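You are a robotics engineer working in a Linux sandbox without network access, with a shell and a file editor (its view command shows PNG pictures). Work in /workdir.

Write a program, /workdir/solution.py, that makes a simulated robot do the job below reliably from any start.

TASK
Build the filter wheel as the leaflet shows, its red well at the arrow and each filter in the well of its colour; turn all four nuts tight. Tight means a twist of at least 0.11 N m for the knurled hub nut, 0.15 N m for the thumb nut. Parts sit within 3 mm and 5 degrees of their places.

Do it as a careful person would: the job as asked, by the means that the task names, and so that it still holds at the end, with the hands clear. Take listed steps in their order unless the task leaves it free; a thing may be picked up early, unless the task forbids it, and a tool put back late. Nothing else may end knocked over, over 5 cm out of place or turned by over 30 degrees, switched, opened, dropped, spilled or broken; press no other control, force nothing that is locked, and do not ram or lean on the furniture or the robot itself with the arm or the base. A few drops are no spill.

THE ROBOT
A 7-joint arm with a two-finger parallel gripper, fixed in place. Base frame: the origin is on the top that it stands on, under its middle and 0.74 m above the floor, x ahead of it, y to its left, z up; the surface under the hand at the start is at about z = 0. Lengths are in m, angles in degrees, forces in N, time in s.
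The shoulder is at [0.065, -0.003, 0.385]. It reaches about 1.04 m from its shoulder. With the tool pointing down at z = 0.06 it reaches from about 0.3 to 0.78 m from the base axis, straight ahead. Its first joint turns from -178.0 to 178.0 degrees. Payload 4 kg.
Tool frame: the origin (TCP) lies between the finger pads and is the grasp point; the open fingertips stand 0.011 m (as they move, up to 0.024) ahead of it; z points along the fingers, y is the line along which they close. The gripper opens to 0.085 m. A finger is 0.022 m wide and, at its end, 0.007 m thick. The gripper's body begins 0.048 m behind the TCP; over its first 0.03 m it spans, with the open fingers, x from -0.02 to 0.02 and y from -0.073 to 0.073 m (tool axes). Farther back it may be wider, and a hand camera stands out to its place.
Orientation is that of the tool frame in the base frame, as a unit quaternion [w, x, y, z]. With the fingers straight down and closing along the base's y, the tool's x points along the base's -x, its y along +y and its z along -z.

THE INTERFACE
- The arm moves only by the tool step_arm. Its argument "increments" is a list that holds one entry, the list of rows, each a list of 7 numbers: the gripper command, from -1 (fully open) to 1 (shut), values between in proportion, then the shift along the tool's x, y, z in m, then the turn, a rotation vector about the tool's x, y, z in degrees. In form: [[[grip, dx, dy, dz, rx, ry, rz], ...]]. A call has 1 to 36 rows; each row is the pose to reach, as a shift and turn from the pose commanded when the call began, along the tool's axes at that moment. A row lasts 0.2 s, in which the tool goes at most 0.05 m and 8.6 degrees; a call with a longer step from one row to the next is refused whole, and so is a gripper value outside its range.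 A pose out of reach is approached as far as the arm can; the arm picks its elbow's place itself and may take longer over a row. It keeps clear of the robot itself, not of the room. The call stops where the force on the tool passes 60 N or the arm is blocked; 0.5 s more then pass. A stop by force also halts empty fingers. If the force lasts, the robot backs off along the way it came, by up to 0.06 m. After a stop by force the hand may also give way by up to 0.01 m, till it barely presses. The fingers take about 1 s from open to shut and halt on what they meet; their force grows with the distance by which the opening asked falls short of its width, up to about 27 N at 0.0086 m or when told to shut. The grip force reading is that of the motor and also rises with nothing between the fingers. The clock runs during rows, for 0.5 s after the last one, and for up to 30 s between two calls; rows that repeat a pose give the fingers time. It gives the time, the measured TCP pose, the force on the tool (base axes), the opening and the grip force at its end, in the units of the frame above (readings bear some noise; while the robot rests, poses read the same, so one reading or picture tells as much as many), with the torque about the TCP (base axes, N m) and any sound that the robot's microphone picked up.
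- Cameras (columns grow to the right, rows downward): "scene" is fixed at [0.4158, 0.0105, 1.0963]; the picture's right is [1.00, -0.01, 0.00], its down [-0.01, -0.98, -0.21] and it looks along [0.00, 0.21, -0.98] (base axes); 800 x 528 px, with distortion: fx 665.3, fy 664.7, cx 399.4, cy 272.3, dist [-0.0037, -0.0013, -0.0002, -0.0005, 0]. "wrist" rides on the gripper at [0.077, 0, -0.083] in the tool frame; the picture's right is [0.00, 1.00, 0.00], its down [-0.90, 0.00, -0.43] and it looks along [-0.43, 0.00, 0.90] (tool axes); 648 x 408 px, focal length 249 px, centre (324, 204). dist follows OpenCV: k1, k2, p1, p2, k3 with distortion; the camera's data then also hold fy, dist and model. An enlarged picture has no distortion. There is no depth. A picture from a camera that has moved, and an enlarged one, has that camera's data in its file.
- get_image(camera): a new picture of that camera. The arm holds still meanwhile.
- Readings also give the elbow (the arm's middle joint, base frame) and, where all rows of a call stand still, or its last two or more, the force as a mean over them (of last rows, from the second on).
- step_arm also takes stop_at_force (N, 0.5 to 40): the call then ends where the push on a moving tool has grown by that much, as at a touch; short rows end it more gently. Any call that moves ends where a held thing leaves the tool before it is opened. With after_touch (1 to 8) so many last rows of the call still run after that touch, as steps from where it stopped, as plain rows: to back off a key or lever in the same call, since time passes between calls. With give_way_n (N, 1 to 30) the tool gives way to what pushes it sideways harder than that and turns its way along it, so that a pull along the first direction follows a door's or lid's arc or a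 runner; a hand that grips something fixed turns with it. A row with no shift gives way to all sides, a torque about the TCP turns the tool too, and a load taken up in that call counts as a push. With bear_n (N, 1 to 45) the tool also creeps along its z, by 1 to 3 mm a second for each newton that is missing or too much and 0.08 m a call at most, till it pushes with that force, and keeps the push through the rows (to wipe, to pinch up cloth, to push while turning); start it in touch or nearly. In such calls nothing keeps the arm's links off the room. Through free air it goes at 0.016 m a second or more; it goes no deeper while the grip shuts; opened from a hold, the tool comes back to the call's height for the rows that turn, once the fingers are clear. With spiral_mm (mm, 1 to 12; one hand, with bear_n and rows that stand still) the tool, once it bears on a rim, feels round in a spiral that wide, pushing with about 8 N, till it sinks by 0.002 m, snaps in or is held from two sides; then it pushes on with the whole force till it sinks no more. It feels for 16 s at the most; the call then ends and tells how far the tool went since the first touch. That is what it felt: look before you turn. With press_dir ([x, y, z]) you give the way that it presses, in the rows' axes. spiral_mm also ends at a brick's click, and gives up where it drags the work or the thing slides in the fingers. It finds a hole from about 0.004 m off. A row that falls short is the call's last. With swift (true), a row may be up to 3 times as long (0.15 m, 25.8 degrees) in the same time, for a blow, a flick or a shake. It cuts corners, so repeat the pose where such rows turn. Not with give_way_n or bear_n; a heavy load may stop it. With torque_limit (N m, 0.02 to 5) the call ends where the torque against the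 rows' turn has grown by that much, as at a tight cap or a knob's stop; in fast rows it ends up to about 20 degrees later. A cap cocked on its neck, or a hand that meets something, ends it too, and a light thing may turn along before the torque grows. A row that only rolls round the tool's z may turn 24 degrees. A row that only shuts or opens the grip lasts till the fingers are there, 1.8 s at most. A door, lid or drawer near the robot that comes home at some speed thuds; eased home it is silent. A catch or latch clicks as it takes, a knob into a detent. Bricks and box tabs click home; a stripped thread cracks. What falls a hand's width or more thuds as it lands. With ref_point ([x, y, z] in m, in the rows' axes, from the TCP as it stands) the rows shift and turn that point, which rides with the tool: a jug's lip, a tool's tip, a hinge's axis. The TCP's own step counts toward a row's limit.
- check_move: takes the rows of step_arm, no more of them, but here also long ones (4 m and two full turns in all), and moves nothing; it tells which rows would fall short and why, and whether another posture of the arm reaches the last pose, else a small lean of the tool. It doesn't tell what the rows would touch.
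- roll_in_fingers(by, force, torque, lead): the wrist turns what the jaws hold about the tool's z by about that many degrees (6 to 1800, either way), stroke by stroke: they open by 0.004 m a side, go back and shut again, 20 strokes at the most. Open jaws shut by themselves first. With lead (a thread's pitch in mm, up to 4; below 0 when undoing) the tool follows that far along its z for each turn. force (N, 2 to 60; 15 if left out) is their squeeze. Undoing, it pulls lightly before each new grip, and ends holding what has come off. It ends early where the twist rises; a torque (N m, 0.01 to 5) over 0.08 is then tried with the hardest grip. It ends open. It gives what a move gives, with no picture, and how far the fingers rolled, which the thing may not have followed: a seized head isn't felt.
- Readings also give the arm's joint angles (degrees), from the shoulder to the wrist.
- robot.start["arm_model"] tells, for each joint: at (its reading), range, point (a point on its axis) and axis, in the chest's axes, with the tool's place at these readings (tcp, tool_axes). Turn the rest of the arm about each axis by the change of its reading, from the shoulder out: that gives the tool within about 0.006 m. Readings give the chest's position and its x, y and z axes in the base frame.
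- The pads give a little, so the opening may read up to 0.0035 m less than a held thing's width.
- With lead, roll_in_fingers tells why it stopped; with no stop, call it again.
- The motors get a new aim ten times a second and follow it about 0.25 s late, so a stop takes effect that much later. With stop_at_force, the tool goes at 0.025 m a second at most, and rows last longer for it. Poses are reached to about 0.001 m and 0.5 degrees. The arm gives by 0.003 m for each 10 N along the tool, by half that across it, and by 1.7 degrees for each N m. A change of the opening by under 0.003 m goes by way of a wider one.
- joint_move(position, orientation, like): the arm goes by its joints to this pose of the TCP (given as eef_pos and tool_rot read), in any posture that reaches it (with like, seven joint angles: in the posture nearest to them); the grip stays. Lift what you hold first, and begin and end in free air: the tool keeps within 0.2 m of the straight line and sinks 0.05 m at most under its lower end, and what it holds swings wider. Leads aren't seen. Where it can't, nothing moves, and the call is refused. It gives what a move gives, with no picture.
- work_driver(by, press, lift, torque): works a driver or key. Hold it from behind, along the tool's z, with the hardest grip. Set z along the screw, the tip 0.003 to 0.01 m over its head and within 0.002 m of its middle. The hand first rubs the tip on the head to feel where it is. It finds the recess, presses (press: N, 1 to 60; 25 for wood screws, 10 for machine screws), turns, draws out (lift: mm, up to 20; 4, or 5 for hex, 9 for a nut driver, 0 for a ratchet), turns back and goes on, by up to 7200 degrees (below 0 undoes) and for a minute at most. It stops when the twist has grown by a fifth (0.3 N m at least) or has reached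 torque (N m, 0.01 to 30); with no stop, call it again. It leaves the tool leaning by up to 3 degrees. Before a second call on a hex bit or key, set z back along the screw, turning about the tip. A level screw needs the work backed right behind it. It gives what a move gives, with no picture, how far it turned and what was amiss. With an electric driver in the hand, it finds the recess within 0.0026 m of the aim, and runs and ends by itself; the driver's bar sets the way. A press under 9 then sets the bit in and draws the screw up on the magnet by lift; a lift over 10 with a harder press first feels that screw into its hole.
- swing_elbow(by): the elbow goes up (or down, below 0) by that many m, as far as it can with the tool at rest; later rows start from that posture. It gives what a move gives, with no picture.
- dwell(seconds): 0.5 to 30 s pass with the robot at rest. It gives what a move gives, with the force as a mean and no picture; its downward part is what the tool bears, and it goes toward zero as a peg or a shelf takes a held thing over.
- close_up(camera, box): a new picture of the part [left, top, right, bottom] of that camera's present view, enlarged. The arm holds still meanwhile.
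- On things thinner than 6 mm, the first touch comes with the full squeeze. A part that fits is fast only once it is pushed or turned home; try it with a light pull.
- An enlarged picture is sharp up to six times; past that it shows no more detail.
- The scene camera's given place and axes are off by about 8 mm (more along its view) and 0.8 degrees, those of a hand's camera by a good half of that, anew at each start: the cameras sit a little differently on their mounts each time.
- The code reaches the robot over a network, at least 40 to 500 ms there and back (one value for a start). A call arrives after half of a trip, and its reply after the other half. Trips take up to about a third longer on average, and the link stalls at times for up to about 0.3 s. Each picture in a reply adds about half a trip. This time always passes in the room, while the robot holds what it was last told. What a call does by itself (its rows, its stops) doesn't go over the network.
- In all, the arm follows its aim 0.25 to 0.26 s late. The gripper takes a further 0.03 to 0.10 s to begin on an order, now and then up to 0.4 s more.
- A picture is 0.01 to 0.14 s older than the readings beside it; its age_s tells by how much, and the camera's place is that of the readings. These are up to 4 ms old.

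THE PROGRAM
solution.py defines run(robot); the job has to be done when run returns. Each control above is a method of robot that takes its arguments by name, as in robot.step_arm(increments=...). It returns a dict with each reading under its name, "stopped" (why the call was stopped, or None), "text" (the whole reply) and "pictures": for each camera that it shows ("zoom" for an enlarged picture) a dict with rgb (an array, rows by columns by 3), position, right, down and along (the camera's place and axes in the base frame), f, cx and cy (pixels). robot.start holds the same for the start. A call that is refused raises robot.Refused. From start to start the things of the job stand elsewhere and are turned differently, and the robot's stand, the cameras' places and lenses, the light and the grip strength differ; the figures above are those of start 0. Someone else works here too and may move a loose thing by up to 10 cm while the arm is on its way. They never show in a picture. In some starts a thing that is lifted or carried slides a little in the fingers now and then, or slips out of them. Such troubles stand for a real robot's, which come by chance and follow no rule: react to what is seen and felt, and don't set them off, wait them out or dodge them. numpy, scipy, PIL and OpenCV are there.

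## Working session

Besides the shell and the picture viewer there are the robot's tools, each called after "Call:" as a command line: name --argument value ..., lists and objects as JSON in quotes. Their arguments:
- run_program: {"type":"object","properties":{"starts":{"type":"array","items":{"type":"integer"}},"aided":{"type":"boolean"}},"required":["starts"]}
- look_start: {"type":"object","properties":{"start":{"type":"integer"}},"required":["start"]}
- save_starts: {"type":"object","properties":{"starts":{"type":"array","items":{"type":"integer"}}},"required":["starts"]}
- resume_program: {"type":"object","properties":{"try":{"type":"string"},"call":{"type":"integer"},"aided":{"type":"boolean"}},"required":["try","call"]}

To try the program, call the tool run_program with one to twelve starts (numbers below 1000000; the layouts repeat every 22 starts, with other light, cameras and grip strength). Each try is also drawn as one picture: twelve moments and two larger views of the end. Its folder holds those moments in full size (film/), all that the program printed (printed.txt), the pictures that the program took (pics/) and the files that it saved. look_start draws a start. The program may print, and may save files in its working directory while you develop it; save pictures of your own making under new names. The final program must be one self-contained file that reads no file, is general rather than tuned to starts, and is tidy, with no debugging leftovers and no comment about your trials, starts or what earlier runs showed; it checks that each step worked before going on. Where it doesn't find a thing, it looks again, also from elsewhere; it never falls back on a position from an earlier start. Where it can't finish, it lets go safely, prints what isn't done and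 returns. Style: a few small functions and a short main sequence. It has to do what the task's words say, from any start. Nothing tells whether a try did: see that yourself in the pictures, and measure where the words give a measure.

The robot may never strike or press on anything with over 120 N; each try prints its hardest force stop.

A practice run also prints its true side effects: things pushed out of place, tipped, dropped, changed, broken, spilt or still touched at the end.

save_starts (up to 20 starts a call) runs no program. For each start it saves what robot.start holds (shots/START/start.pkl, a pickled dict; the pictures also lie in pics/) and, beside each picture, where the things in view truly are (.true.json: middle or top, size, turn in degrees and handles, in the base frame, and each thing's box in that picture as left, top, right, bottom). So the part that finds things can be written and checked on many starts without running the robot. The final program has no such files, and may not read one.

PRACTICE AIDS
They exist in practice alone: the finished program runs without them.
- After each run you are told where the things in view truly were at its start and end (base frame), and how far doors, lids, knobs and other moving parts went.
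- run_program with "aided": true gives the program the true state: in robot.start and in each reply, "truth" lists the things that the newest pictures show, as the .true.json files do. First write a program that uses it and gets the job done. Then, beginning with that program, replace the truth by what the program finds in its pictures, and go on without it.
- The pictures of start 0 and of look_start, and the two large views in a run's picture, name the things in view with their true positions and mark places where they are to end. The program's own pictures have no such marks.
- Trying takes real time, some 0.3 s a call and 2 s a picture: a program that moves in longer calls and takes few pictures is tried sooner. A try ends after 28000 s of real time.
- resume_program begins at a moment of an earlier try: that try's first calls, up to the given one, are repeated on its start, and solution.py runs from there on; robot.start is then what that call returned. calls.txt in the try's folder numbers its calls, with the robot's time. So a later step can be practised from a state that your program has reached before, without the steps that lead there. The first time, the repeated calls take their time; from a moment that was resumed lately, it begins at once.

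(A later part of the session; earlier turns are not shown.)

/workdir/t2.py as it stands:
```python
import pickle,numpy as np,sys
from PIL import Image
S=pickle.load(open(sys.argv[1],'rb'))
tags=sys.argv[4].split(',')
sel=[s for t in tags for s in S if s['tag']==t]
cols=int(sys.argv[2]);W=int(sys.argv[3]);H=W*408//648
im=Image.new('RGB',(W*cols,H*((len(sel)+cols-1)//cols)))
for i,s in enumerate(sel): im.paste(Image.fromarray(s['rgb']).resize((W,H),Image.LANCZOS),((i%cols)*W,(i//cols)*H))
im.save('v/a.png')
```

View /workdir/v/a.png

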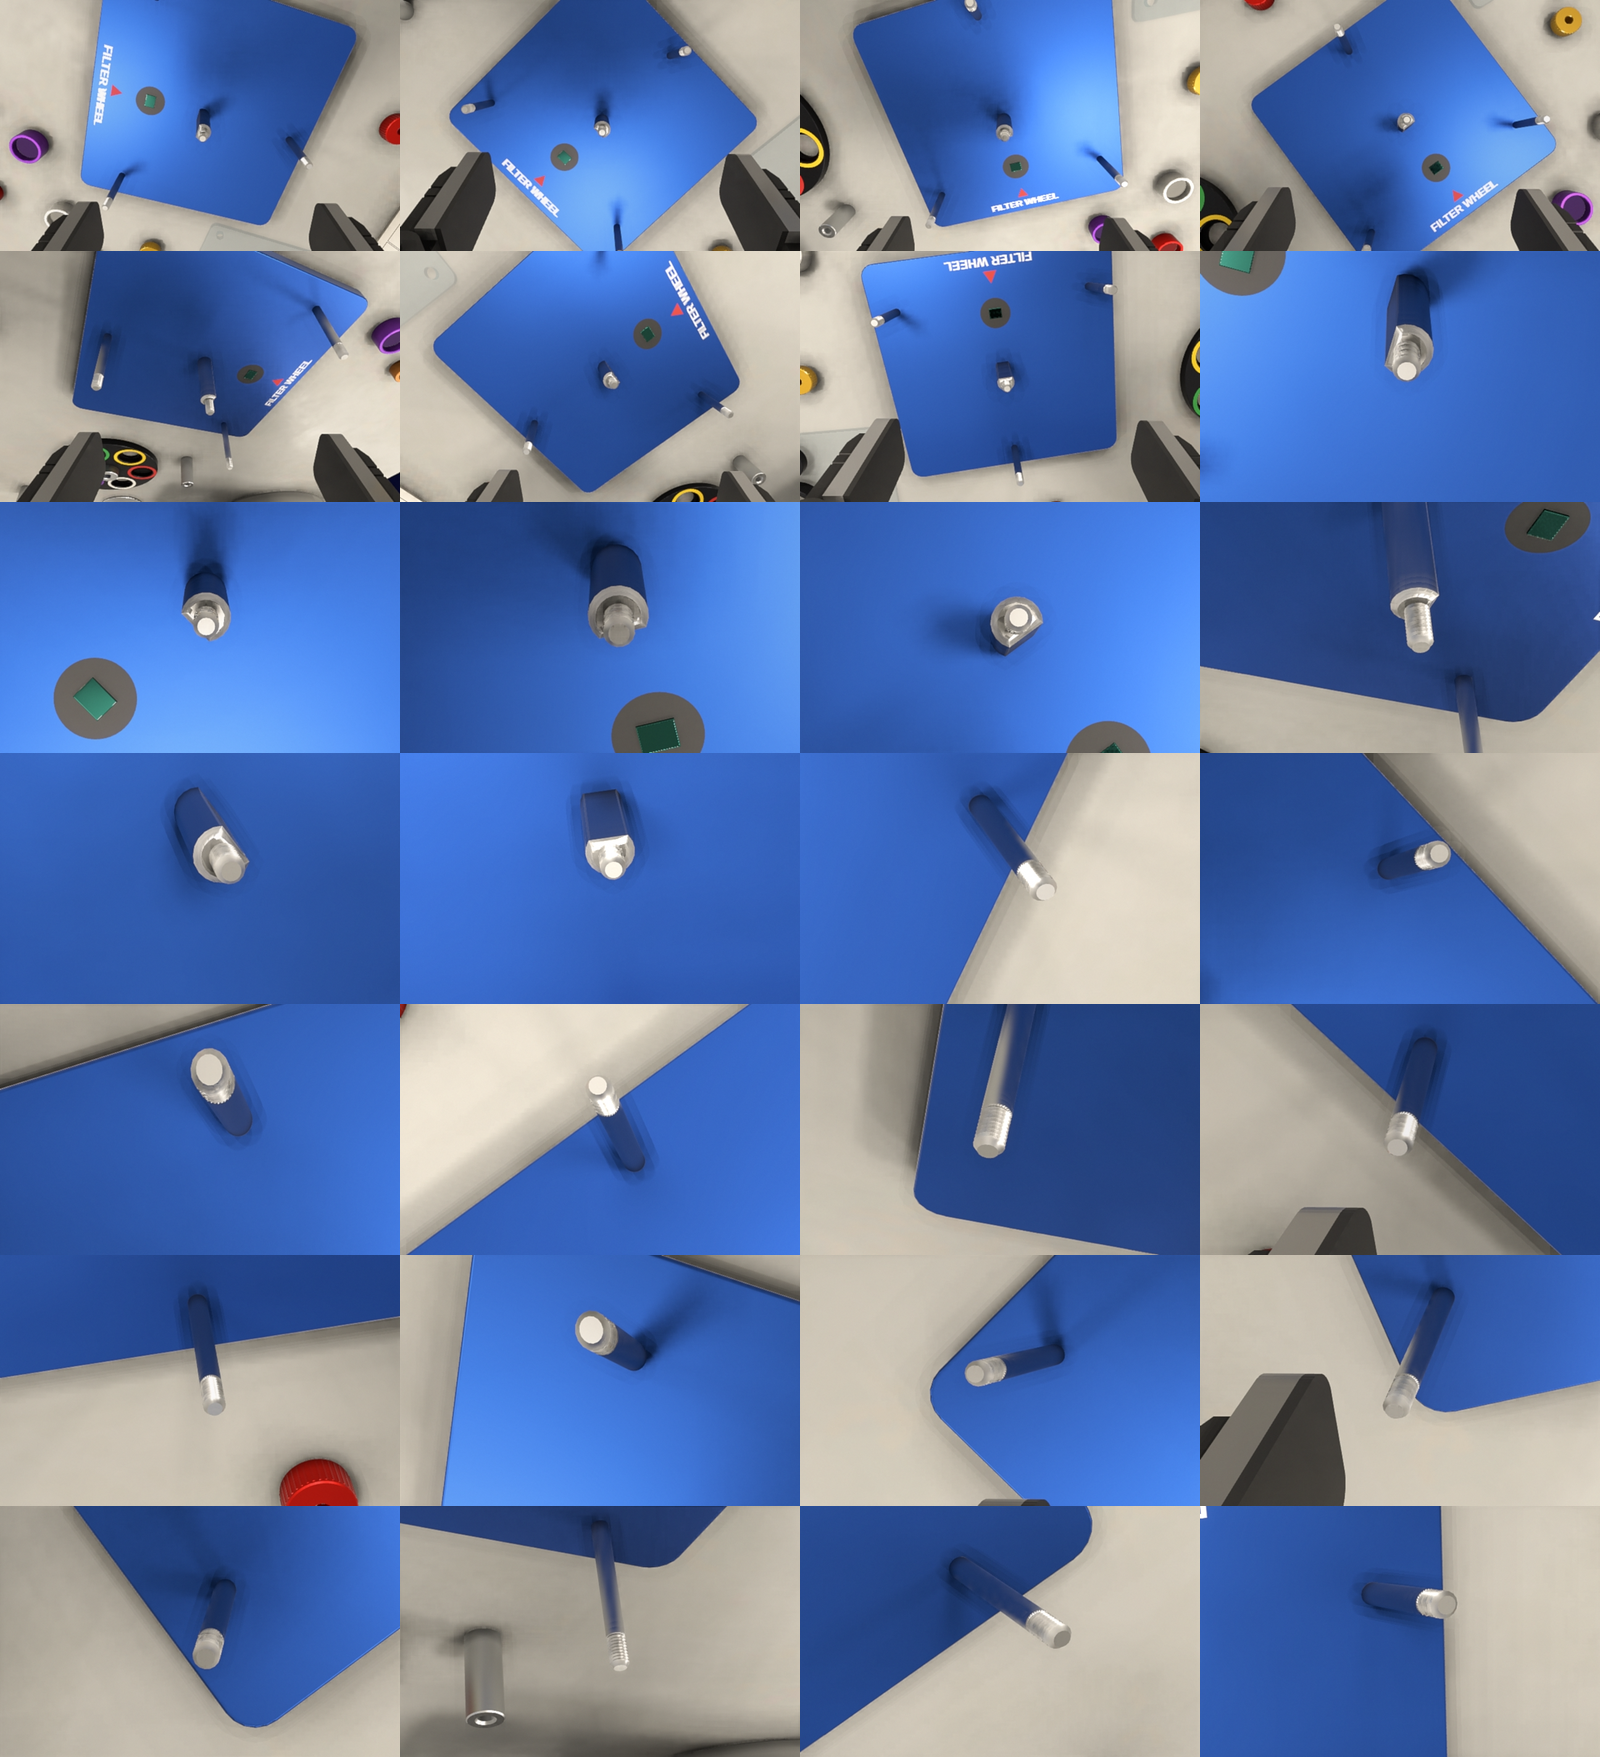

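```bash
cd /workdir; python3 t2.py runs/005_start0/shots.pkl 6 320 bush,cell,white,thumb,cover,coverall,hubnut,wheel,hub,well,spacer,disc
```

```text
(no output)
```

View /workdir/v/a.png

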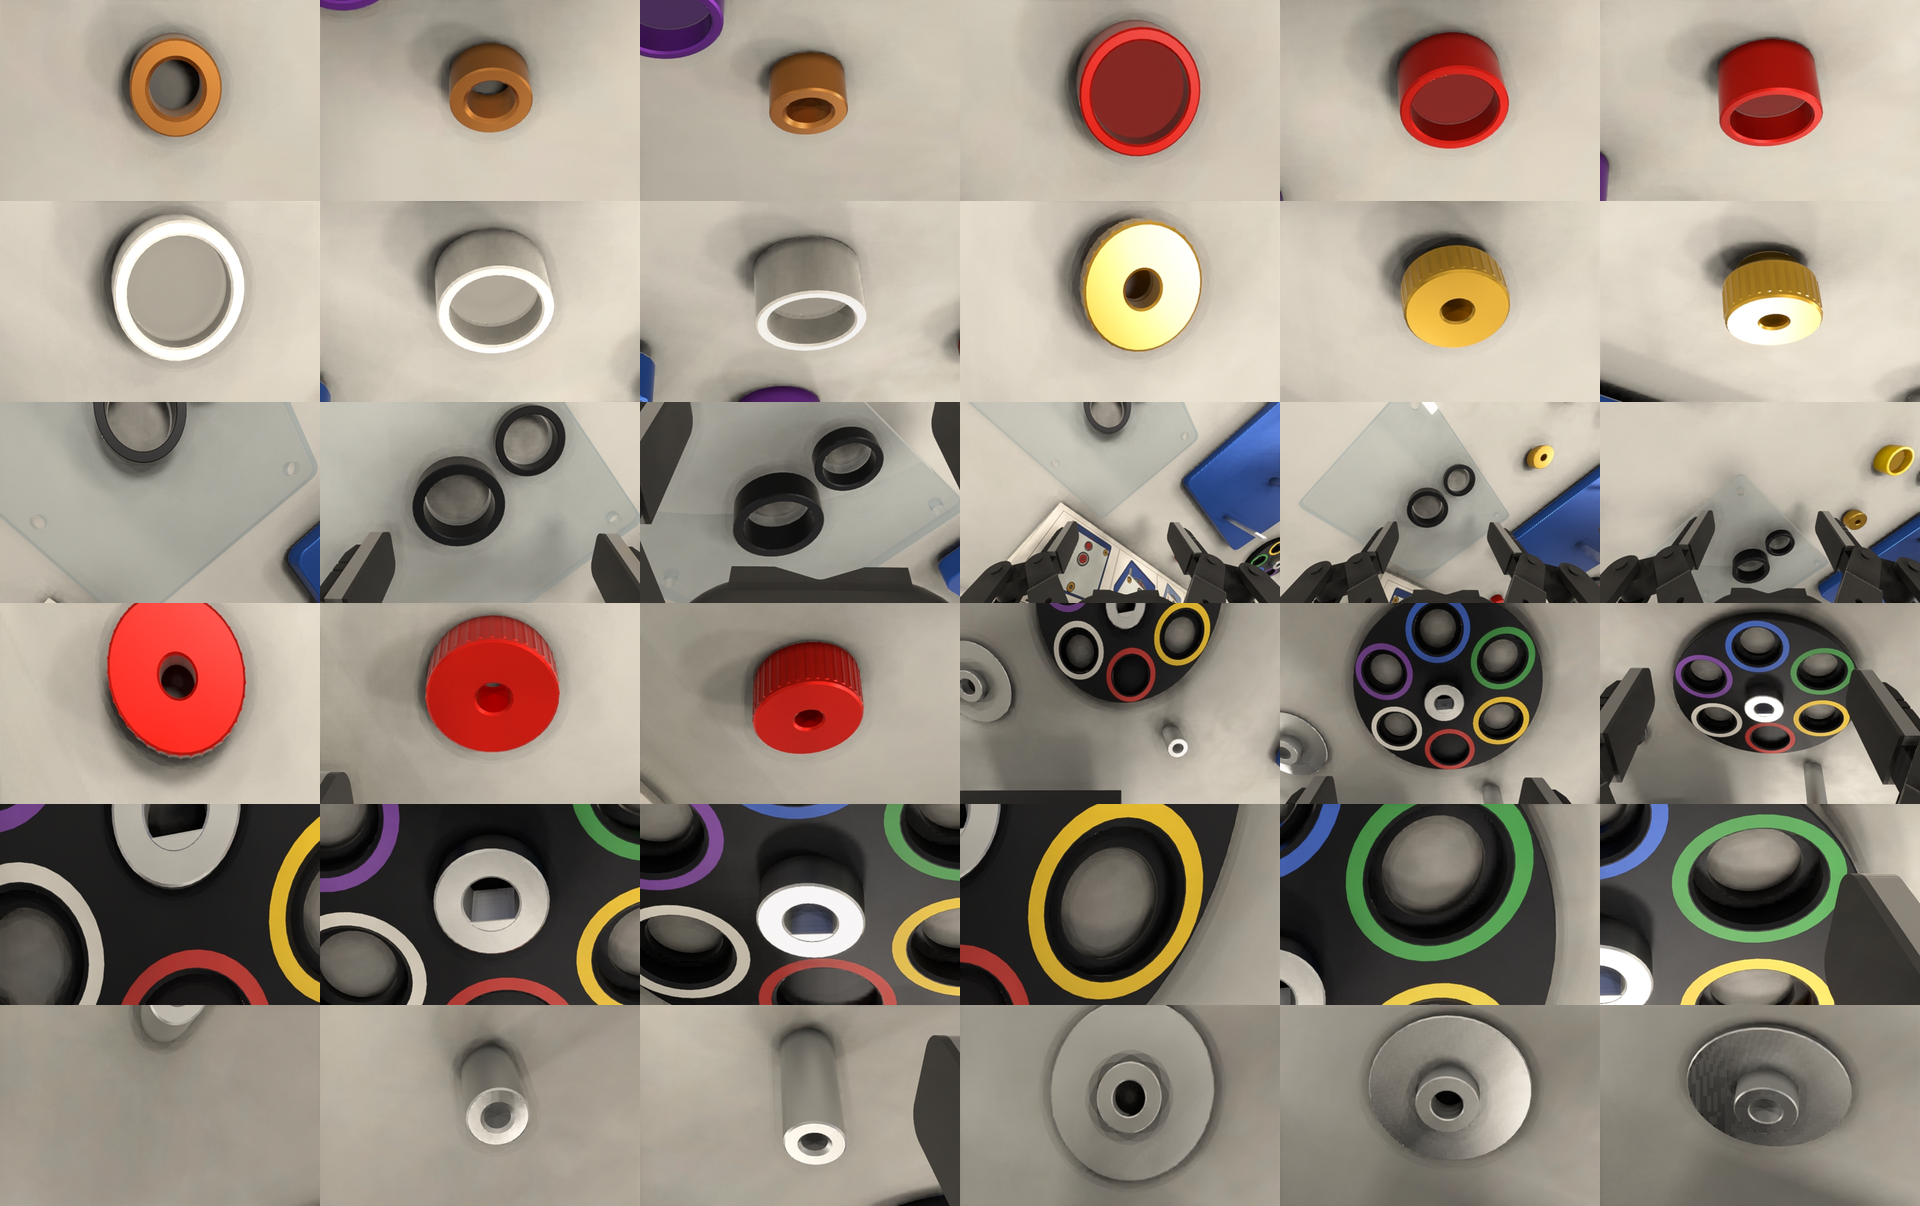

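```bash
cd /workdir; cat > vis0.py <<'E'
import numpy as np, cv2, pickle
from scipy.spatial.transform import Rotation as Rot
from scipy.optimize import least_squares
from scipy import ndimage as ndi
np.set_printoptions(precision=4,suppress=True,linewidth=200)
def Rz(a): return Rot.from_euler('z',a,degrees=True).as_matrix()
def campose(c,m):
    C=np.stack([c['right'],c['down'],c['along']],1); C=Rot.from_matrix(C).as_matrix()
    return c['position']+C@m[:3], C@Rot.from_rotvec(m[3:6]).as_matrix()
def proj(c,m,P):
    p,C=campose(c,m); d=(np.asarray(P)-p)@C
    return d[...,:2]/d[...,2:]*c['f']+[c['cx'],c['cy']]-OFF
OFF=0.5
def ray(c,m,uv):
    p,C=campose(c,m); uv=np.asarray(uv,float)+OFF
    d=np.concatenate([(uv-[c['cx'],c['cy']])/c['f'],np.ones(uv.shape[:-1]+(1,))],-1)@C.T
    return p,d
def onplane(c,m,uv,z):
    p,d=ray(c,m,uv); return p+d*((z-p[2])/d[...,2:])
def samp(img,uv):
    return cv2.remap(img,uv[...,0].astype('f4'),uv[...,1].astype('f4'),cv2.INTER_LINEAR,borderMode=cv2.BORDER_REPLICATE)
def find(c,m,P,T,reach,chan=None,pol=0):
    q=proj(c,m,P); t=proj(c,m,P+T*1e-4)-q; t/=np.linalg.norm(t,axis=1)[:,None]; n=np.stack([t[:,1],-t[:,0]],1)
    s=np.arange(-reach-1,reach+1.01,0.25)
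    img=c['rgb'].astype('f4') if chan is None else (c['rgb'].astype('f4')@np.array(chan,'f4'))
    pr=sum(samp(img,q[:,None]+s[None,:,None]*n[:,None]+k*t[:,None]) for k in(-1,0,1))/3
    g=ndi.gaussian_filter1d(pr,3,axis=1,order=1)*4
    g=np.linalg.norm(g,axis=2) if g.ndim==3 else np.abs(g)
    k=np.argmax(g[:,2:-2],1)+2; i=np.arange(len(k))
    a,b,cc=g[i,k-1],g[i,k],g[i,k+1]; off=s[k]+0.25*0.5*(a-cc)/np.minimum(a-2*b+cc,-1e-6)
    H,W=c['rgb'].shape[:2]
    ok=(q[:,0]>4)&(q[:,0]<W-5)&(q[:,1]>4)&(q[:,1]<H-5)&(b>4)&(np.abs(off)<reach)
    return q+off[:,None]*n,n,ok,b
def circle(x,y,z,r,n=48):
    a=np.arange(n)*2*np.pi/n
    return np.stack([x+r*np.cos(a),y+r*np.sin(a),z+0*a],1),np.stack([-np.sin(a),np.cos(a),0*a],1)
def line(a,b,n=30):
    a,b=np.array(a,float),np.array(b,float); t=np.linspace(0,1,n)[:,None]
    return a+(b-a)*t,np.tile((b-a)/np.linalg.norm(b-a),(n,1))
def cat(L): return np.concatenate([l[0] for l in L]),np.concatenate([l[1] for l in L])
def ortho(c,m,ctr,half,res,z,yaw=0):
    g=np.arange(-half,half+res/2,res); X,Y=np.meshgrid(g,-g)
    P=np.stack([X,Y,0*X],-1)@Rz(yaw).T+[ctr[0],ctr[1],z]
    uv=proj(c,m,P)
    return cv2.remap(c['rgb'],uv[...,0].astype('f4'),uv[...,1].astype('f4'),cv2.INTER_CUBIC)
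E
cat > t3.py <<'E'
from vis0 import *
S=pickle.load(open('runs/005_start0/shots.pkl','rb'))
V=[s for s in S if s['tag'] in('base','sensor','post0','post1','post2','post3')]
def model(g,c,m):
    x,y,yaw,zt,hx,hy,sy,sr=g
    L=[line([hx,-.08,zt],[hx,.08,zt]),line([-hx,-.08,zt],[-hx,.08,zt]),line([-.08,hy,zt],[.08,hy,zt]),line([-.08,-hy,zt],[.08,-hy,zt]),circle(0,sy,zt,sr)]
    P,T=cat(L); R=Rz(yaw)
    return P@R.T+[x,y,0],T@R.T
x=np.array([0,0,0,0,0,0,.351,.292,0,.010,.094,.093,-.045,.011])
for it,reach in enumerate([0.008,0.005,0.003,0.002,0.001,0.0005,0.0004]):
    obs=[]
    for c in V:
        if it<3 and c['tag']!='base': continue
        P,T=model(x[6:],c,x[:6]); d=np.linalg.norm(P.mean(0)-c['position'])
        q,n,ok,b=find(c,x[:6],P,T,max(2,reach*c['f']/d),chan=[-1,0,1])
        lc=(c['position']-[x[6],x[7],0])@Rz(x[8])
        if lc[0]>.09: ok[:30]=False
        if lc[0]<-.09: ok[30:60]=False
        if lc[1]>.09: ok[60:90]=False
        if lc[1]<-.09: ok[90:120]=False
        ok&=b>10
        obs.append((c,q,n,ok,d))
    def res(x):
        return np.concatenate([(((proj(c,x[:6],model(x[6:],c,x[:6])[0])-q)*n).sum(1)*d/c['f']*1e3)[ok] for c,q,n,ok,d in obs])
    r=least_squares(res,x,loss='cauchy',f_scale=reach*200,x_scale=[1e-3]*8+[.3]+[1e-3]*5); x=r.x
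    print(x*1e3,np.median(abs(r.fun)),len(r.fun))
for c,q,n,ok,d in obs:
    e=(((proj(c,x[:6],model(x[6:],c,x[:6])[0])-q)*n).sum(1)*d/c['f']*1e3)
    if c['tag'] in('base','sensor'): print(c['tag'],round(c['f']),[round(float(np.median(e[i:i+30][ok[i:i+30]])),2) if ok[i:i+30].sum()>3 else None for i in (0,30,60,90)],np.round(np.median(abs(e[120:])),2))
np.save('cal5.npy',x)
E
python3 t3.py
```

```text
[  -2.8325    3.649     1.5078    4.5872   -1.8228   -6.4886  351.2614  290.8737 -254.8292   15.2379   94.5072   93.077   -45.656    11.3626] 0.152101731328794 1009
[  -2.8925    3.4206    1.5107    3.6994   -1.6606   -7.0743  351.2478  290.8442 -254.6996   15.4169   94.443    93.0315  -45.6032   11.8204] 0.10202895829221037 1000
[  -2.9296    3.4398    1.4216    3.7735   -1.5411   -6.9374  351.2586  290.8402 -261.8908   15.3738   94.4918   93.083   -45.6192   11.828 ] 0.09619902669620584 999
[  -3.0552    3.4382    1.6337    3.8007   -1.1161   -6.0147  351.2333  290.8544 -318.1327   15.6089   94.3411   92.9294  -45.5552   11.8892] 0.10575765728601959 1905
[  -3.0907    3.4898    1.5299    4.0311   -1.0115   -5.7564  351.2468  290.8557 -329.0576   15.5256   94.4176   93.0033  -45.5886   11.9008] 0.10022013892876439 1900
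[  -3.1094    3.5091    1.5489    4.1495   -0.9673   -5.4455  351.2564  290.8582 -341.94     15.4683   94.4586   93.0251  -45.598    11.9087] 0.09840500735914194 1898
[  -3.1278    3.4813    1.6302    4.0514   -0.8813   -5.4319  351.2589  290.8576 -342.7771   15.4862   94.4336   92.9811  -45.5812   11.907 ] 0.0969704593993298 1896
base 466 [-0.06, -0.53, -0.03, -0.01] 0.11
sensor 1496 [None, None, None, 0.05] 0.04
base 508 [0.02, -0.0, -0.17, -0.06] 0.1
sensor 1496 [None, None, None, 0.04] 0.04
base 419 [-0.15, 0.26, 0.02, -0.15] 0.09
sensor 1496 [None, None, None, -0.15] 0.12
base 488 [0.04, -0.02, 0.12, 0.15] 0.09
sensor 1496 [None, None, None, 0.17] 0.05
base 472 [None, 0.26, -0.06, -0.04] 0.3
sensor 1496 [None, None, None, 0.0] 0.32
base 438 [-0.25, 0.19, 0.32, 0.03] 0.18
sensor 1496 [None, None, None, -0.05] 0.16
base 514 [0.09, 0.17, 0.2, 0.31] 0.06
sensor 1496 [None, None, None, None] 0.05
```

```bash
cd /workdir; cat >> vis0.py <<'E'
def gradmap(c):
    if 'G' not in c:
        im=cv2.GaussianBlur(c['rgb'].astype('f4'),(0,0),0.9)
        gx=cv2.Sobel(im,-1,1,0)/8; gy=cv2.Sobel(im,-1,0,1)/8
        c['G']=np.dstack([(gx*gx).sum(2),(gx*gy).sum(2),(gy*gy).sum(2)])
    return c['G']
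def escore(c,m,P,T,g0=6):
    q=proj(c,m,P); t=proj(c,m,P+T*1e-4)-q; t/=np.linalg.norm(t,axis=-1,keepdims=True)
    sh=q.shape[:-1]; q=q.reshape(-1,q.shape[-2],2)
    G=np.concatenate([samp(gradmap(c),q[i:i+20000]) for i in range(0,len(q),20000)]).reshape(sh+(3,))
    nx,ny=t[...,1],-t[...,0]
    a=np.sqrt(np.maximum(G[...,0]*nx*nx+2*G[...,1]*nx*ny+G[...,2]*ny*ny,0)); b=np.sqrt(np.maximum(G[...,0]+G[...,2]-a*a,0))
    return ((a-b)/(np.hypot(a,b)+g0)).mean(-1)
E
cat > t4.py <<'E'
from vis0 import *
S=pickle.load(open('runs/005_start0/shots.pkl','rb')); x=np.load('cal5.npy'); m=x[:6]
B=np.array([x[6],x[7],0]);R=Rz(x[8])
for i,p0 in enumerate([[0,0,.066],[0,.075,.066],[-.075,-.05,.066],[.075,-.05,.066]]):
    V=[s for s in S if s['tag']==f'post{i}']; p=B+p0; r=.002
    for half,st in[(.006,.0005),(.0008,.0001)]:
        g=np.arange(-half,half+1e-9,st); D=np.stack(np.meshgrid(g,g,g,indexing='ij'),-1).reshape(-1,3)+p
        best=[]
        for rr in ([r] if half>.001 else np.arange(.0016,.0025,.0001)):
            P,T=circle(0,0,0,rr,24)
            sc=sum(escore(c,m,D[:,None]+P,T) for c in V); k=sc.argmax(); best.append((sc[k]/len(V),rr,D[k]))
        s,r,p=max(best,key=lambda t:t[0])
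    print(i,s,r,(p-B)@R*1e3)
E
python3 t4.py
```

```text
0 0.6261147591417869 0.002 [-0.0904 -1.6006 68.9   ]
1 0.6111530887037379 0.0019000000000000002 [-0.1571 76.4004 67.7   ]
2 0.5482319182605411 0.002 [-75.163  -56.5507  67.6   ]
3 0.4474908130302038 0.002 [ 74.3385 -56.3563  68.7   ]
```

```bash
cd /workdir; cat > t5.py <<'E'
from vis0 import *
from PIL import Image, ImageDraw
S=pickle.load(open('runs/005_start0/shots.pkl','rb')); x=np.load('cal5.npy'); m=x[:6]
out=[]
items=[('bush',['bush'],(.396,.098),.012,.0105),('cell',['cell'],(.489,.107),.015,.014),('white',['white'],(.496,.182),.015,.014),('thumb',['thumb'],(.518,.279),.013,.011),('hubnut',['hubnut'],(.318,.461),.012,.0128),('hub',['hub','wheel'],(.125,.329),.018,.012),('spacer',['spacer'],(.024,.428),.037,.0078),('disc',['disc'],(-.009,.285),.013,.012)]
for name,tags,(px,py),z,r in items:
    V=[s for s in S if s['tag'] in tags]; p=np.array([px,py,z])
    for half,st in[(.003,.0003),(.0005,.0001)]:
        g=np.arange(-half,half+1e-9,st); D=np.stack(np.meshgrid(g,g,g[abs(g)<.0016],indexing='ij'),-1).reshape(-1,3)+p
        best=[]
        for rr in r+np.arange(-3,4)*st:
            P,T=circle(0,0,0,rr,36)
            sc=sum(escore(c,m,D[:,None]+P,T) for c in V); k=sc.argmax(); best.append((sc[k]/len(V),rr,D[k]))
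        s,r,p=max(best,key=lambda t:t[0])
    print(name,round(s,2),round(r*1e3,2),p*1e3)
    rs=np.arange(.002,(.035 if name=='disc' else .066 if name=='hub' else .016),.0001); zs=np.arange(-.002,z+.003,.0002)
    P,T=circle(0,0,0,1,72); M=np.zeros((len(zs),len(rs)))
    for i,zz in enumerate(zs):
        M[i]=sum(escore(c,m,rs[:,None,None]*P+[p[0],p[1],zz],T) for c in V)/len(V)
    mx=ndi.maximum_filter(M,(9,5))
    pk=sorted([(M[i,j],rs[j]*1e3,zs[i]*1e3) for i,j in zip(*np.nonzero(M==mx))],reverse=True)[:8]
    print('   ',' '.join(f'(r{r:.1f} z{z:.1f} {s:.2f})' for s,r,z in pk))
E
python3 t5.py
```

```text
bush 0.71 11.0 [396.5  97.3  10.5]
    (r11.0 z10.6 0.70) (r6.4 z10.0 0.61) (r7.4 z11.0 0.60) (r10.5 z11.0 0.58) (r10.9 z-0.8 0.33) (r10.2 z-2.0 0.30) (r13.4 z0.8 0.29) (r13.1 z1.2 0.29)
cell 0.75 13.9 [489.3 105.8  13.9]
    (r13.9 z13.8 0.75) (r11.3 z13.8 0.68) (r13.7 z-0.4 0.39) (r12.4 z15.2 0.33) (r11.0 z7.8 0.32) (r14.7 z0.6 0.30) (r15.2 z0.8 0.30) (r14.0 z4.4 0.28)
white 0.76 14.0 [496.1 181.   14.2]
    (r11.1 z14.2 0.82) (r14.0 z14.2 0.76) (r11.6 z14.6 0.60) (r11.0 z7.8 0.36) (r14.1 z2.2 0.35) (r13.9 z-0.6 0.33) (r13.6 z-1.2 0.33) (r14.7 z0.2 0.33)
thumb 0.75 11.0 [518.  277.9  12.5]
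    (r3.9 z12.4 0.78) (r11.0 z12.6 0.74) (r3.3 z12.0 0.69) (r11.5 z12.0 0.59) (r11.5 z4.0 0.36) (r11.9 z8.8 0.26) (r13.7 z2.4 0.25) (r11.0 z-0.6 0.23)
hubnut 0.65 12.9 [319.  460.1  10.9]
    (r12.9 z10.8 0.63) (r3.5 z10.8 0.57) (r12.9 z-0.2 0.32) (r14.0 z1.0 0.28) (r3.6 z14.2 0.26) (r2.4 z10.2 0.23) (r3.1 z3.4 0.23) (r14.9 z-1.2 0.21)
hub 0.73 13.0 [125.2 328.6  17.3]
    (r13.0 z17.4 0.72) (r6.6 z17.6 0.60) (r6.9 z18.0 0.59) (r13.1 z10.6 0.28) (r63.6 z8.6 0.22) (r6.2 z10.8 0.19) (r4.1 z18.0 0.19) (r12.8 z0.8 0.19)
spacer 0.54 7.5 [ 24.  427.5  37.1]
    (r7.5 z37.2 0.54) (r7.9 z36.6 0.51) (r4.4 z37.2 0.48) (r3.3 z36.2 0.43) (r8.6 z38.4 0.26) (r8.0 z33.8 0.21) (r2.0 z31.8 0.20) (r11.3 z2.4 0.20)
disc 0.63 12.5 [ -8.8 283.9  11.6]
    (r6.3 z11.6 0.74) (r32.9 z1.6 0.66) (r12.5 z11.6 0.64) (r6.8 z12.4 0.63) (r12.7 z7.0 0.44) (r33.3 z-1.2 0.41) (r6.5 z6.6 0.35) (r34.3 z0.4 0.34)
```

```bash
cd /workdir; cat >> vis0.py <<'E'
import json
from PIL import Image
def load(f):
    c=json.load(open(f[:-4]+'.json')); c={k:(np.array(v) if isinstance(v,list) else v) for k,v in c.items()}
    c['rgb']=np.array(Image.open(f).convert('RGB')); return c
def joint(V,m,model,x,reaches,scale,show=True):
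    for reach in reaches:
        obs=[]
        for c in V:
            P,T=model(x); d=np.linalg.norm(P.mean(0)-c['position'])
            q,n,ok,b=find(c,m,P,T,max(2,reach*c['f']/d)); obs.append((c,q,n,ok,d))
        def res(x): return np.concatenate([(((proj(c,m,model(x)[0])-q)*n).sum(1)*d/c['f']*1e3)[ok] for c,q,n,ok,d in obs])
        r=least_squares(res,x,loss='cauchy',f_scale=reach*250,x_scale=scale); x=r.x
    if show: print(x/scale,np.median(abs(r.fun)),len(r.fun))
    return x
E
cat > t6.py <<'E'
from vis0 import *
import glob
S=pickle.load(open('runs/005_start0/shots.pkl','rb')); x=np.load('cal5.npy'); m=x[:6]
Z=[load(f) for f in sorted(glob.glob('runs/004_start0/pics/*zoom.png'))]
def wheel(g):
    x,y,yaw,z,Rw,ri,ro=g
    return cat([circle(x+Rw*np.cos(a),y+Rw*np.sin(a),z,r,24) for a in np.radians(yaw-90+60*np.arange(6)) for r in(ri,ro)])
for V in ([s for s in S if s['tag'] in('wheel','hub','well')],[Z[7],Z[8]]):
    w=joint(V,m,wheel,np.array([.125,.3286,4,.0095,.044,.0155,.0195]),[.0015,.001,.0006,.0004],np.array([1e-3,1e-3,1,1e-3,1e-3,1e-3,1e-3]))
a=ortho(Z[8],m,w[:2],.016,.00005,.0177,w[2])
V=[s for s in S if s['tag']=='sensor']
b=ortho(V[1],m,np.array([x[6],x[7]-.065]),.032,.0001,x[9],x[8])
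V=[s for s in S if s['tag']=='post0']
c=ortho(Z[0],m,np.array([x[6],x[7]-.0016]),.016,.00005,.057,x[8])
Image.fromarray(np.hstack([a,b,c])).save('v/a.png')
Image.fromarray(np.hstack([ortho(Z[5],m,[.558,.407],.1,.00025,.004,-4),ortho(load('runs/004_start0/pics/'+sorted(f for f in __import__('os').listdir('runs/004_start0/pics') if f.endswith('wrist.png'))[6]),m,[.558,.407],.1,.00025,.004,-4)])).save('v/b.png')
E
python3 t6.py
```

```text
[125.2646 328.5842   4.2865   8.5094  44.0137  15.5509  19.2675] 0.11760022074141058 1127
[125.515  328.8019   4.308    7.6274  44.2819  15.5931  19.4089] 0.028337653398322577 299
```

View /workdir/v/a.png

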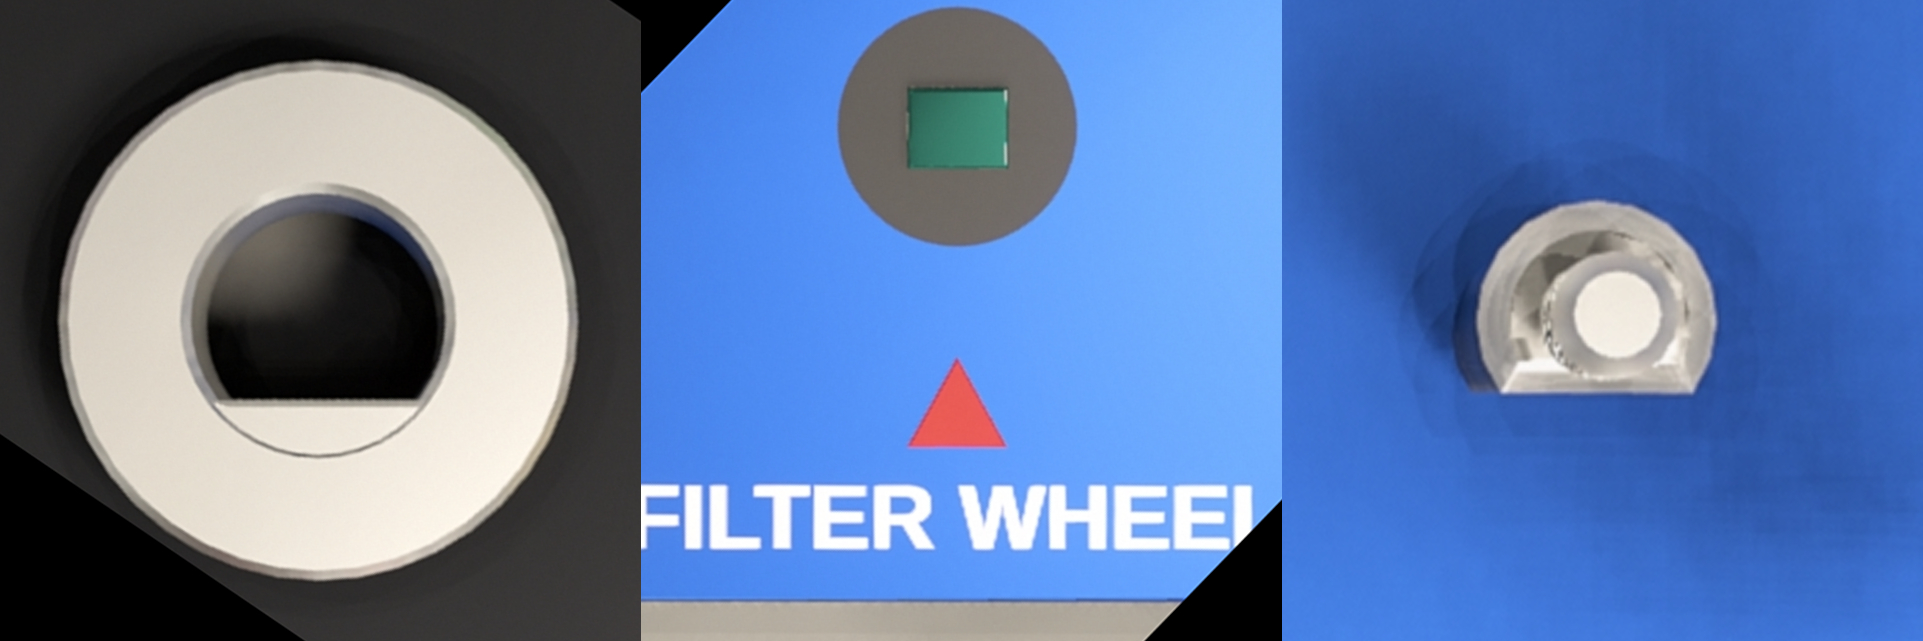

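View /workdir/v/b.png

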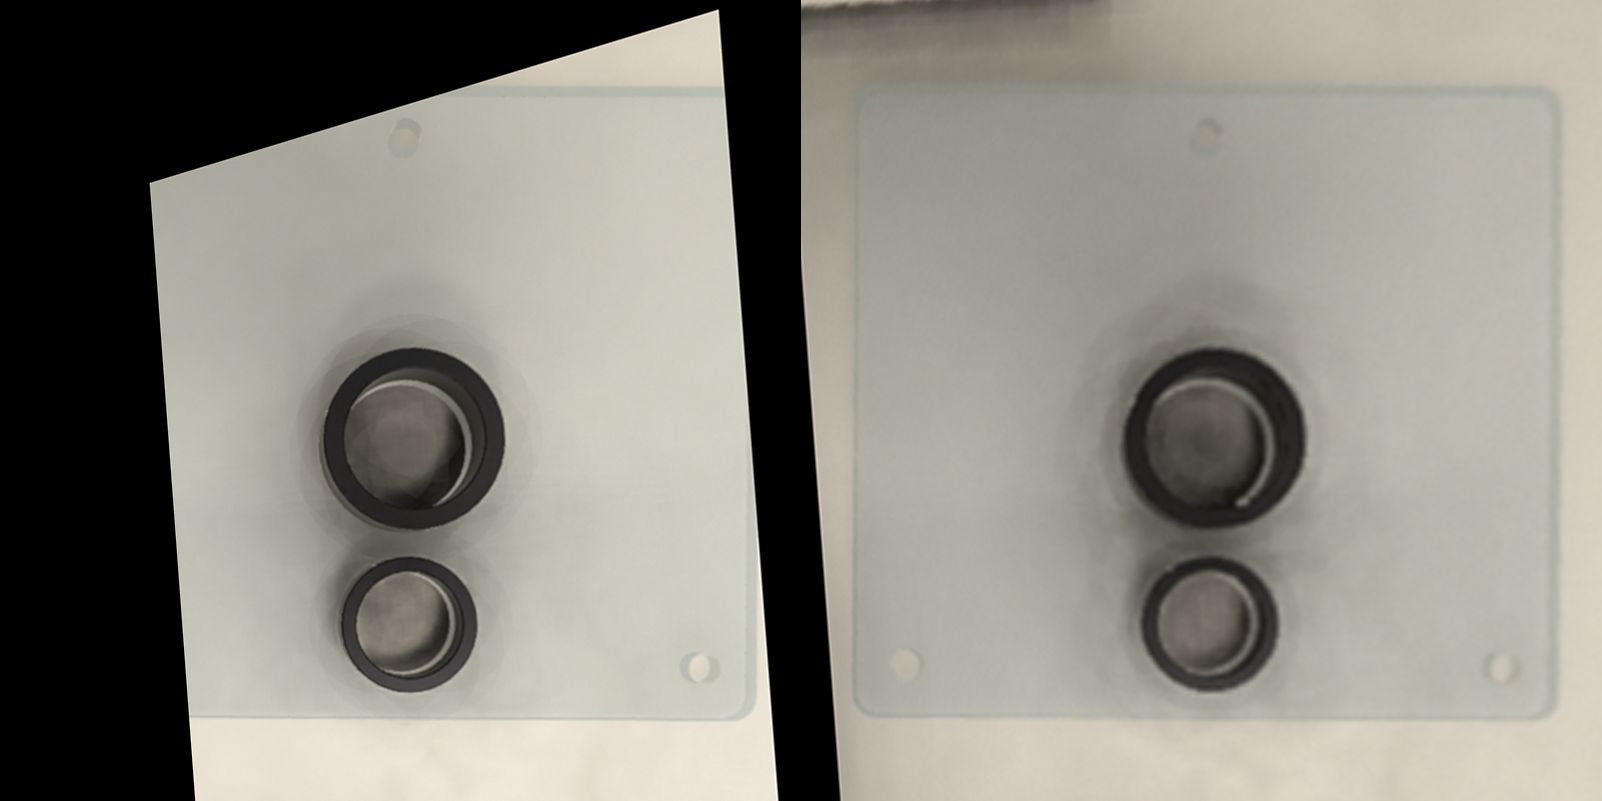

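```bash
cd /workdir; cat > explib.py <<'E'
import numpy as np, time, os, pickle
from scipy.spatial.transform import Rotation as Rot
AX=np.array([0.06,0])
def Rq(q): return Rot.from_quat([q[1],q[2],q[3],q[0]]).as_matrix()
def wrap(a): return (a+180)%360-180
def Rz(a): return Rot.from_euler('z',a,degrees=True).as_matrix()
def ori(psi,tilt=0):
    c,s=np.cos(np.radians(tilt)),np.sin(np.radians(tilt))
    return Rz(psi)@np.array([[c,0,s],[0,-1,0],[s,0,-c]])
def az(p): return np.degrees(np.arctan2(p[1]-AX[1],p[0]-AX[0]))
def cyl(p,turn,tilt): return np.array([np.hypot(*(p[:2]-AX)),az(p),p[2],turn,tilt])
def uncyl(c): return np.array([AX[0]+c[0]*np.cos(np.radians(c[1])),c[0]*np.sin(np.radians(c[1])),c[2]]),ori(c[1]+c[3],c[4])
class Arm:
    def __init__(s,robot):
        s.r=robot; s.g=-1.; s.read(robot.start); s.shots=[]
    def read(s,r):
        s.last=r; s.p=np.array(r['eef_pos']); s.R=Rq(r['tool_rot']); J=r['joint angles']
        s.tilt=np.degrees(np.arcsin(s.R[2,0])); h=np.degrees(np.arctan2(s.R[1,0],s.R[0,0]))
        s.turn=J[4]+J[6]+wrap(h-az(s.p)-J[4]-J[6]); return r
    def rows(s,poses): return [[[float(x) for x in [s.g,*(s.R.T@(p-s.p)),*Rot.from_matrix(s.R.T@R).as_rotvec(degrees=True)]] for p,R in poses]]
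    def path(s,p,psi,tilt,step=0.04):
        p=np.array(p,float); a=cyl(s.p,s.turn,s.tilt); b=cyl(p,wrap(psi-az(p)),tilt); d=b-a
        n=int(max(1,np.ceil(np.linalg.norm([d[0],np.radians(d[1])*max(a[0],b[0]),d[2]])/step),np.ceil(np.hypot(d[1]+d[3],d[4])/8)))
        return [uncyl(a+d*k/n) for k in range(1,n+1)]
    def go(s,p,psi=None,tilt=None,g=None,step=0.04,hold=0,**kw):
        psi=az(s.p)+s.turn if psi is None else psi; tilt=s.tilt if tilt is None else tilt
        if g is not None: s.g=g
        poses=s.path(p,psi,tilt,step); poses+=[poses[-1]]*hold
        for i in range(0,len(poses),36):
            r=s.read(s.r.step_arm(increments=s.rows(poses[i:i+36]),**kw))
            if r['stopped'] or 'out of reach' in r['text']: print('!!',r['stopped'],[l for l in r['text'].split('\n') if 'reach' in l]); break
        return r
    def cam(s): return dict(position=s.p+s.R@[0.077,0,-0.083],right=s.R@[0,1,0],down=s.R@[-.9027,0,-.4304],along=s.R@[-.4304,0,.9027],f=249.3,cx=324,cy=204)
    def view(s,P,psi,tilt,lean,dist):
        R=ori(psi,tilt); ray=Rz(psi)@[np.sin(np.radians(lean)),0,-np.cos(np.radians(lean))]
        return s.go(np.array(P)-ray*dist-R@[0.077,0,-0.083],psi,tilt,hold=1)
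    def keep(s,r,tag):
        z=list(r['pictures'].values())[0]; z['tag']=tag; z['eef']=s.last['eef_pos']; z['rot']=s.last['tool_rot']; z['J']=s.last['joint angles']; z['width']=s.last['width']; z['truth']=r.get('truth')
        s.shots.append(z); return z
    def save(s): pickle.dump(s.shots,open('shots.pkl','wb'))
    def shot(s,P,half,tag):
        c=s.cam(); u,v=proj(c,P); h=max(34,half*c['f']/((np.array(P)-c['position'])@c['along']))
        w=h*648/408
        if w>324: h,w=204,324
        u=np.clip(u,w,648-w); v=np.clip(v,h,408-h)
        return s.keep(s.r.close_up(camera='wrist',box=[int(round(x)) for x in (u-w,v-h,u+w,v+h)]),tag)
def proj(c,P):
    d=np.array(P)-c['position']; z=d@c['along']
    return np.stack([c['cx']+c['f']*(d@c['right'])/z,c['cy']+c['f']*(d@c['down'])/z],-1)
E
cat > body.py <<'E'
def run(robot):
    a=Arm(robot)
    def go(p,turn,tilt,**k):
        r=a.go(p,az(p)+turn,tilt,**k); print('go',p,turn,tilt,'->',np.round((a.p-p)*1e3,1),round(a.turn,1),round(a.tilt,1),r['joint angles'],r['elbow'],r['t'])
    def chk(p,turn,tilt):
        t=time.time();r=robot.check_move(increments=a.rows(a.path(p,az(p)+turn,tilt))); print('CHK',p,turn,tilt,round(time.time()-t,2),{k:v for k,v in r.items() if k not in('pictures',)})
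    go([0.45,0.0,0.2],0,0)
    chk([0.45,0.0,0.1],0,0)
    chk([0.95,0.0,0.1],0,0)
    chk([0.14,0.02,0.03],0,0)
    for turn,tilt in[(0,-30),(170,45),(90,45),(130,45),(130,60),(-130,45),(170,60)]: chk([0.14,0.02,0.03],turn,tilt)
    for turn,tilt in[(0,0),(90,0),(-90,0),(0,-20),(150,20)]: chk([0.10,0.26,0.03],turn,tilt)
    go([0.7,-0.3,0.15],0,0)
    go([0.90,-0.40,0.15],0,55)
    go([0.93,-0.42,0.06],0,55)
    a.keep(robot.get_image(camera='scene'),'s')
    go([0.90,-0.40,0.15],0,55)
    go([0.70,-0.25,0.15],0,55)
    go([0.70,-0.25,0.08],0,55)
    a.keep(robot.get_image(camera='scene'),'s')
    go([0.70,-0.25,0.15],0,55)
    go([0.70,-0.25,0.15],0,0)
    go([0.45,0.0,0.2],0,0)
    for t in (-90,90):
        go([0.45,0.0,0.15],t,0)
        for g in (-1,0.4):
            a.go(a.p,g=g,hold=5); print(a.last['width'])
            c=robot.start['pictures']['scene']; u,v=proj(c,a.p+[0,0,0.08])
            a.keep(robot.close_up(camera='scene',box=[int(u-130),int(v-86),int(u+130),int(v+86)]),'hand')
    for k in range(4): go([0.45,0.0,0.15],90,0)
    for k in range(4): go([0.4505,0.0005,0.15],90,0)
    for k in range(3): go([0.4505,0.0005,0.10],90,0)
    a.save()
E
cat explib.py body.py > solution.py
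```

```text
(no output)
```

Call:
run_program --starts '[15]'

```text
start 15: the program ran to its end; ended at 54 s after 48 calls; force stops 0; side effects: none; picture: runs/006_start15/film.png
truly, at the start (base frame, m): wheel base middle [0.421, 0.007, 0.035], turned -41.0 degrees; bronze bush middle [0.535, -0.134, 0.006], turned 35.0 degrees; filter wheel middle [0.255, 0.149, 0.009], turned -29.0 degrees; filter cell middle [0.33, -0.226, 0.008], turned 168.0 degrees; filter cell middle [0.596, 0.032, 0.008], turned 10.0 degrees; filter cell middle [0.368, -0.145, 0.008], turned 6.0 degrees; filter cell middle [0.637, -0.409, 0.008], turned -42.0 degrees; filter cell middle [0.64, -0.263, 0.008], turned -21.0 degrees; filter cell middle [0.46, -0.302, 0.008], turned -21.0 degrees; clamp disc middle [0.146, 0.246, 0.007], turned -66.0 degrees; spacer sleeve middle [0.36, 0.347, 0.019], turned -120.0 degrees; spacer sleeve middle [0.318, 0.339, 0.019], turned -52.0 degrees; wheel cover middle [0.663, -0.097, 0.009], turned -43.0 degrees; knurled hub nut middle [0.289, -0.054, 0.006], turned 160.0 degrees; thumb nut middle [0.465, -0.15, 0.007], turned -60.0 degrees; thumb nut middle [0.75, -0.271, 0.007], turned -78.0 degrees
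truly, at the end (base frame, m): wheel base middle [0.421, 0.007, 0.035], turned -41.0 degrees; bronze bush middle [0.535, -0.134, 0.006], turned 35.0 degrees; filter wheel middle [0.255, 0.149, 0.009], turned -29.0 degrees; filter cell middle [0.33, -0.226, 0.008], turned 168.0 degrees; filter cell middle [0.596, 0.032, 0.008], turned 10.0 degrees; filter cell middle [0.368, -0.145, 0.008], turned 6.0 degrees; filter cell middle [0.637, -0.409, 0.008], turned -42.0 degrees; filter cell middle [0.64, -0.263, 0.008], turned -21.0 degrees; filter cell middle [0.46, -0.302, 0.008], turned -21.0 degrees; clamp disc middle [0.146, 0.246, 0.007], turned -66.0 degrees; spacer sleeve middle [0.36, 0.347, 0.019], turned -120.0 degrees; spacer sleeve middle [0.318, 0.339, 0.019], turned -52.0 degrees; wheel cover middle [0.663, -0.097, 0.009], turned -43.0 degrees; knurled hub nut middle [0.289, -0.054, 0.006], turned 160.0 degrees; thumb nut middle [0.465, -0.15, 0.007], turned -60.0 degrees; thumb nut middle [0.75, -0.271, 0.007], turned -78.0 degrees
 0.4 55.1 [-25.5, 76.3, 0.6, 44.2, -6.3, 4.4, 6.2] [0.4287, -0.1813, 0.4852] 16.1
go [0.7, -0.25, 0.15] 0 55 -> [-2.1  0.4  2.4] -0.3 55.0 [-25.3, 54.5, -5.5, 109.0, -3.0, -38.5, 6.3] [0.3655, -0.1507, 0.6324] 18.2
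go [0.7, -0.25, 0.08] 0 55 -> [-1.2  0.9  0. ] -0.5 54.9 [-25.0, 64.5, -5.0, 105.8, -1.9, -45.1, 5.7] [0.4005, -0.1654, 0.5657] 20.0
go [0.7, -0.25, 0.15] 0 55 -> [-1.1 -1.   0.3] 0.3 54.9 [-25.5, 54.8, -5.7, 108.6, -3.5, -38.3, 7.2] [0.3665, -0.153, 0.6295] 21.2
go [0.7, -0.25, 0.15] 0 0 -> [1.4 0.2 0.6] 0.3 0.2 [-19.3, 66.6, 6.7, 40.3, -6.1, 73.1, 2.7] [0.4223, -0.1345, 0.5504] 23.9
go [0.45, 0.0, 0.2] 0 0 -> [-0.8  3.3  0.3] -0.3 -0.1 [0.4, 27.7, 0.6, 114.3, -1.1, 38.0, 1.1] [0.2569, -0.0042, 0.7563] 26.7
go [0.45, 0.0, 0.15] -90 0 -> [ 0.8 -1.8  0.9] -90.2 0.2 [16.8, 35.4, 24.0, 117.0, -25.5, 32.6, -65.5] [0.2982, 0.066, 0.7242] 29.7
0.0854
0.0257
go [0.45, 0.0, 0.15] 90 0 -> [ 0.9 -0.1  0.2] 90.2 -0.0 [-18.1, 37.2, -25.4, 115.9, 28.6, 32.8, 62.9] [0.2989, -0.0856, 0.7205] 39.9
0.0854
0.0257
go [0.45, 0.0, 0.15] 90 0 -> [0.7 0.3 0.2] 89.6 -0.1 [-18.0, 37.3, -25.4, 115.5, 28.3, 33.4, 62.7] [0.297, -0.0841, 0.7199] 44.9
go [0.45, 0.0, 0.15] 90 0 -> [-0.8 -0.   0. ] 90.2 -0.1 [-18.1, 37.3, -25.5, 115.7, 28.5, 33.3, 63.1] [0.2948, -0.0855, 0.7192] 45.7
go [0.45, 0.0, 0.15] 90 0 -> [ 0.5 -0.8 -0.2] 90.3 -0.0 [-18.2, 37.2, -25.4, 116.0, 28.7, 32.6, 63.0] [0.2958, -0.0831, 0.723] 46.5
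go [0.45, 0.0, 0.15] 90 0 -> [-0.4  0.3 -0.3] 89.8 0.3 [-18.6, 37.4, -25.7, 115.7, 28.2, 33.2, 63.2] [0.3016, -0.0852, 0.7211] 47.7
go [0.4505, 0.0005, 0.15] 90 0 -> [ 0.4  0.1 -0.4] 89.8 -0.3 [-17.6, 37.3, -25.1, 115.7, 28.7, 33.1, 62.4] [0.3006, -0.0826, 0.7221] 48.5
go [0.4505, 0.0005, 0.15] 90 0 -> [0.5 0.  0.9] 90.3 0.2 [-18.5, 37.3, -25.9, 115.6, 28.4, 33.3, 63.6] [0.2987, -0.0883, 0.7223] 49.4
go [0.4505, 0.0005, 0.15] 90 0 -> [-0.6 -0.3 -0.4] 89.8 0.2 [-18.4, 37.4, -25.6, 115.8, 28.3, 33.0, 63.1] [0.2978, -0.0827, 0.7198] 50.2
go [0.4505, 0.0005, 0.15] 90 0 -> [-0.5 -0.1 -0.2] 89.8 -0.3 [-17.6, 37.2, -25.1, 115.9, 28.7, 32.9, 62.4] [0.2982, -0.0849, 0.7219] 51.0
go [0.4505, 0.0005, 0.1] 90 0 -> [ 0.2  0.6 -1.1] 90.2 0.3 [-14.2, 43.4, -19.8, 117.2, 33.2, 24.6, 59.1] [0.3351, -0.0771, 0.6921] 52.1
go [0.4505, 0.0005, 0.1] 90 0 -> [-0.4 -0.7 -0.1] 90.4 -0.2 [-13.7, 43.2, -19.5, 117.0, 33.2, 25.3, 58.8] [0.3375, -0.0733, 0.6934] 52.9
go [0.4505, 0.0005, 0.1] 90 0 -> [1.2 0.3 1.2] 89.7 0.1 [-14.1, 43.1, -19.8, 117.1, 33.0, 25.0, 58.9] [0.339, -0.0752, 0.6938] 53.8
```

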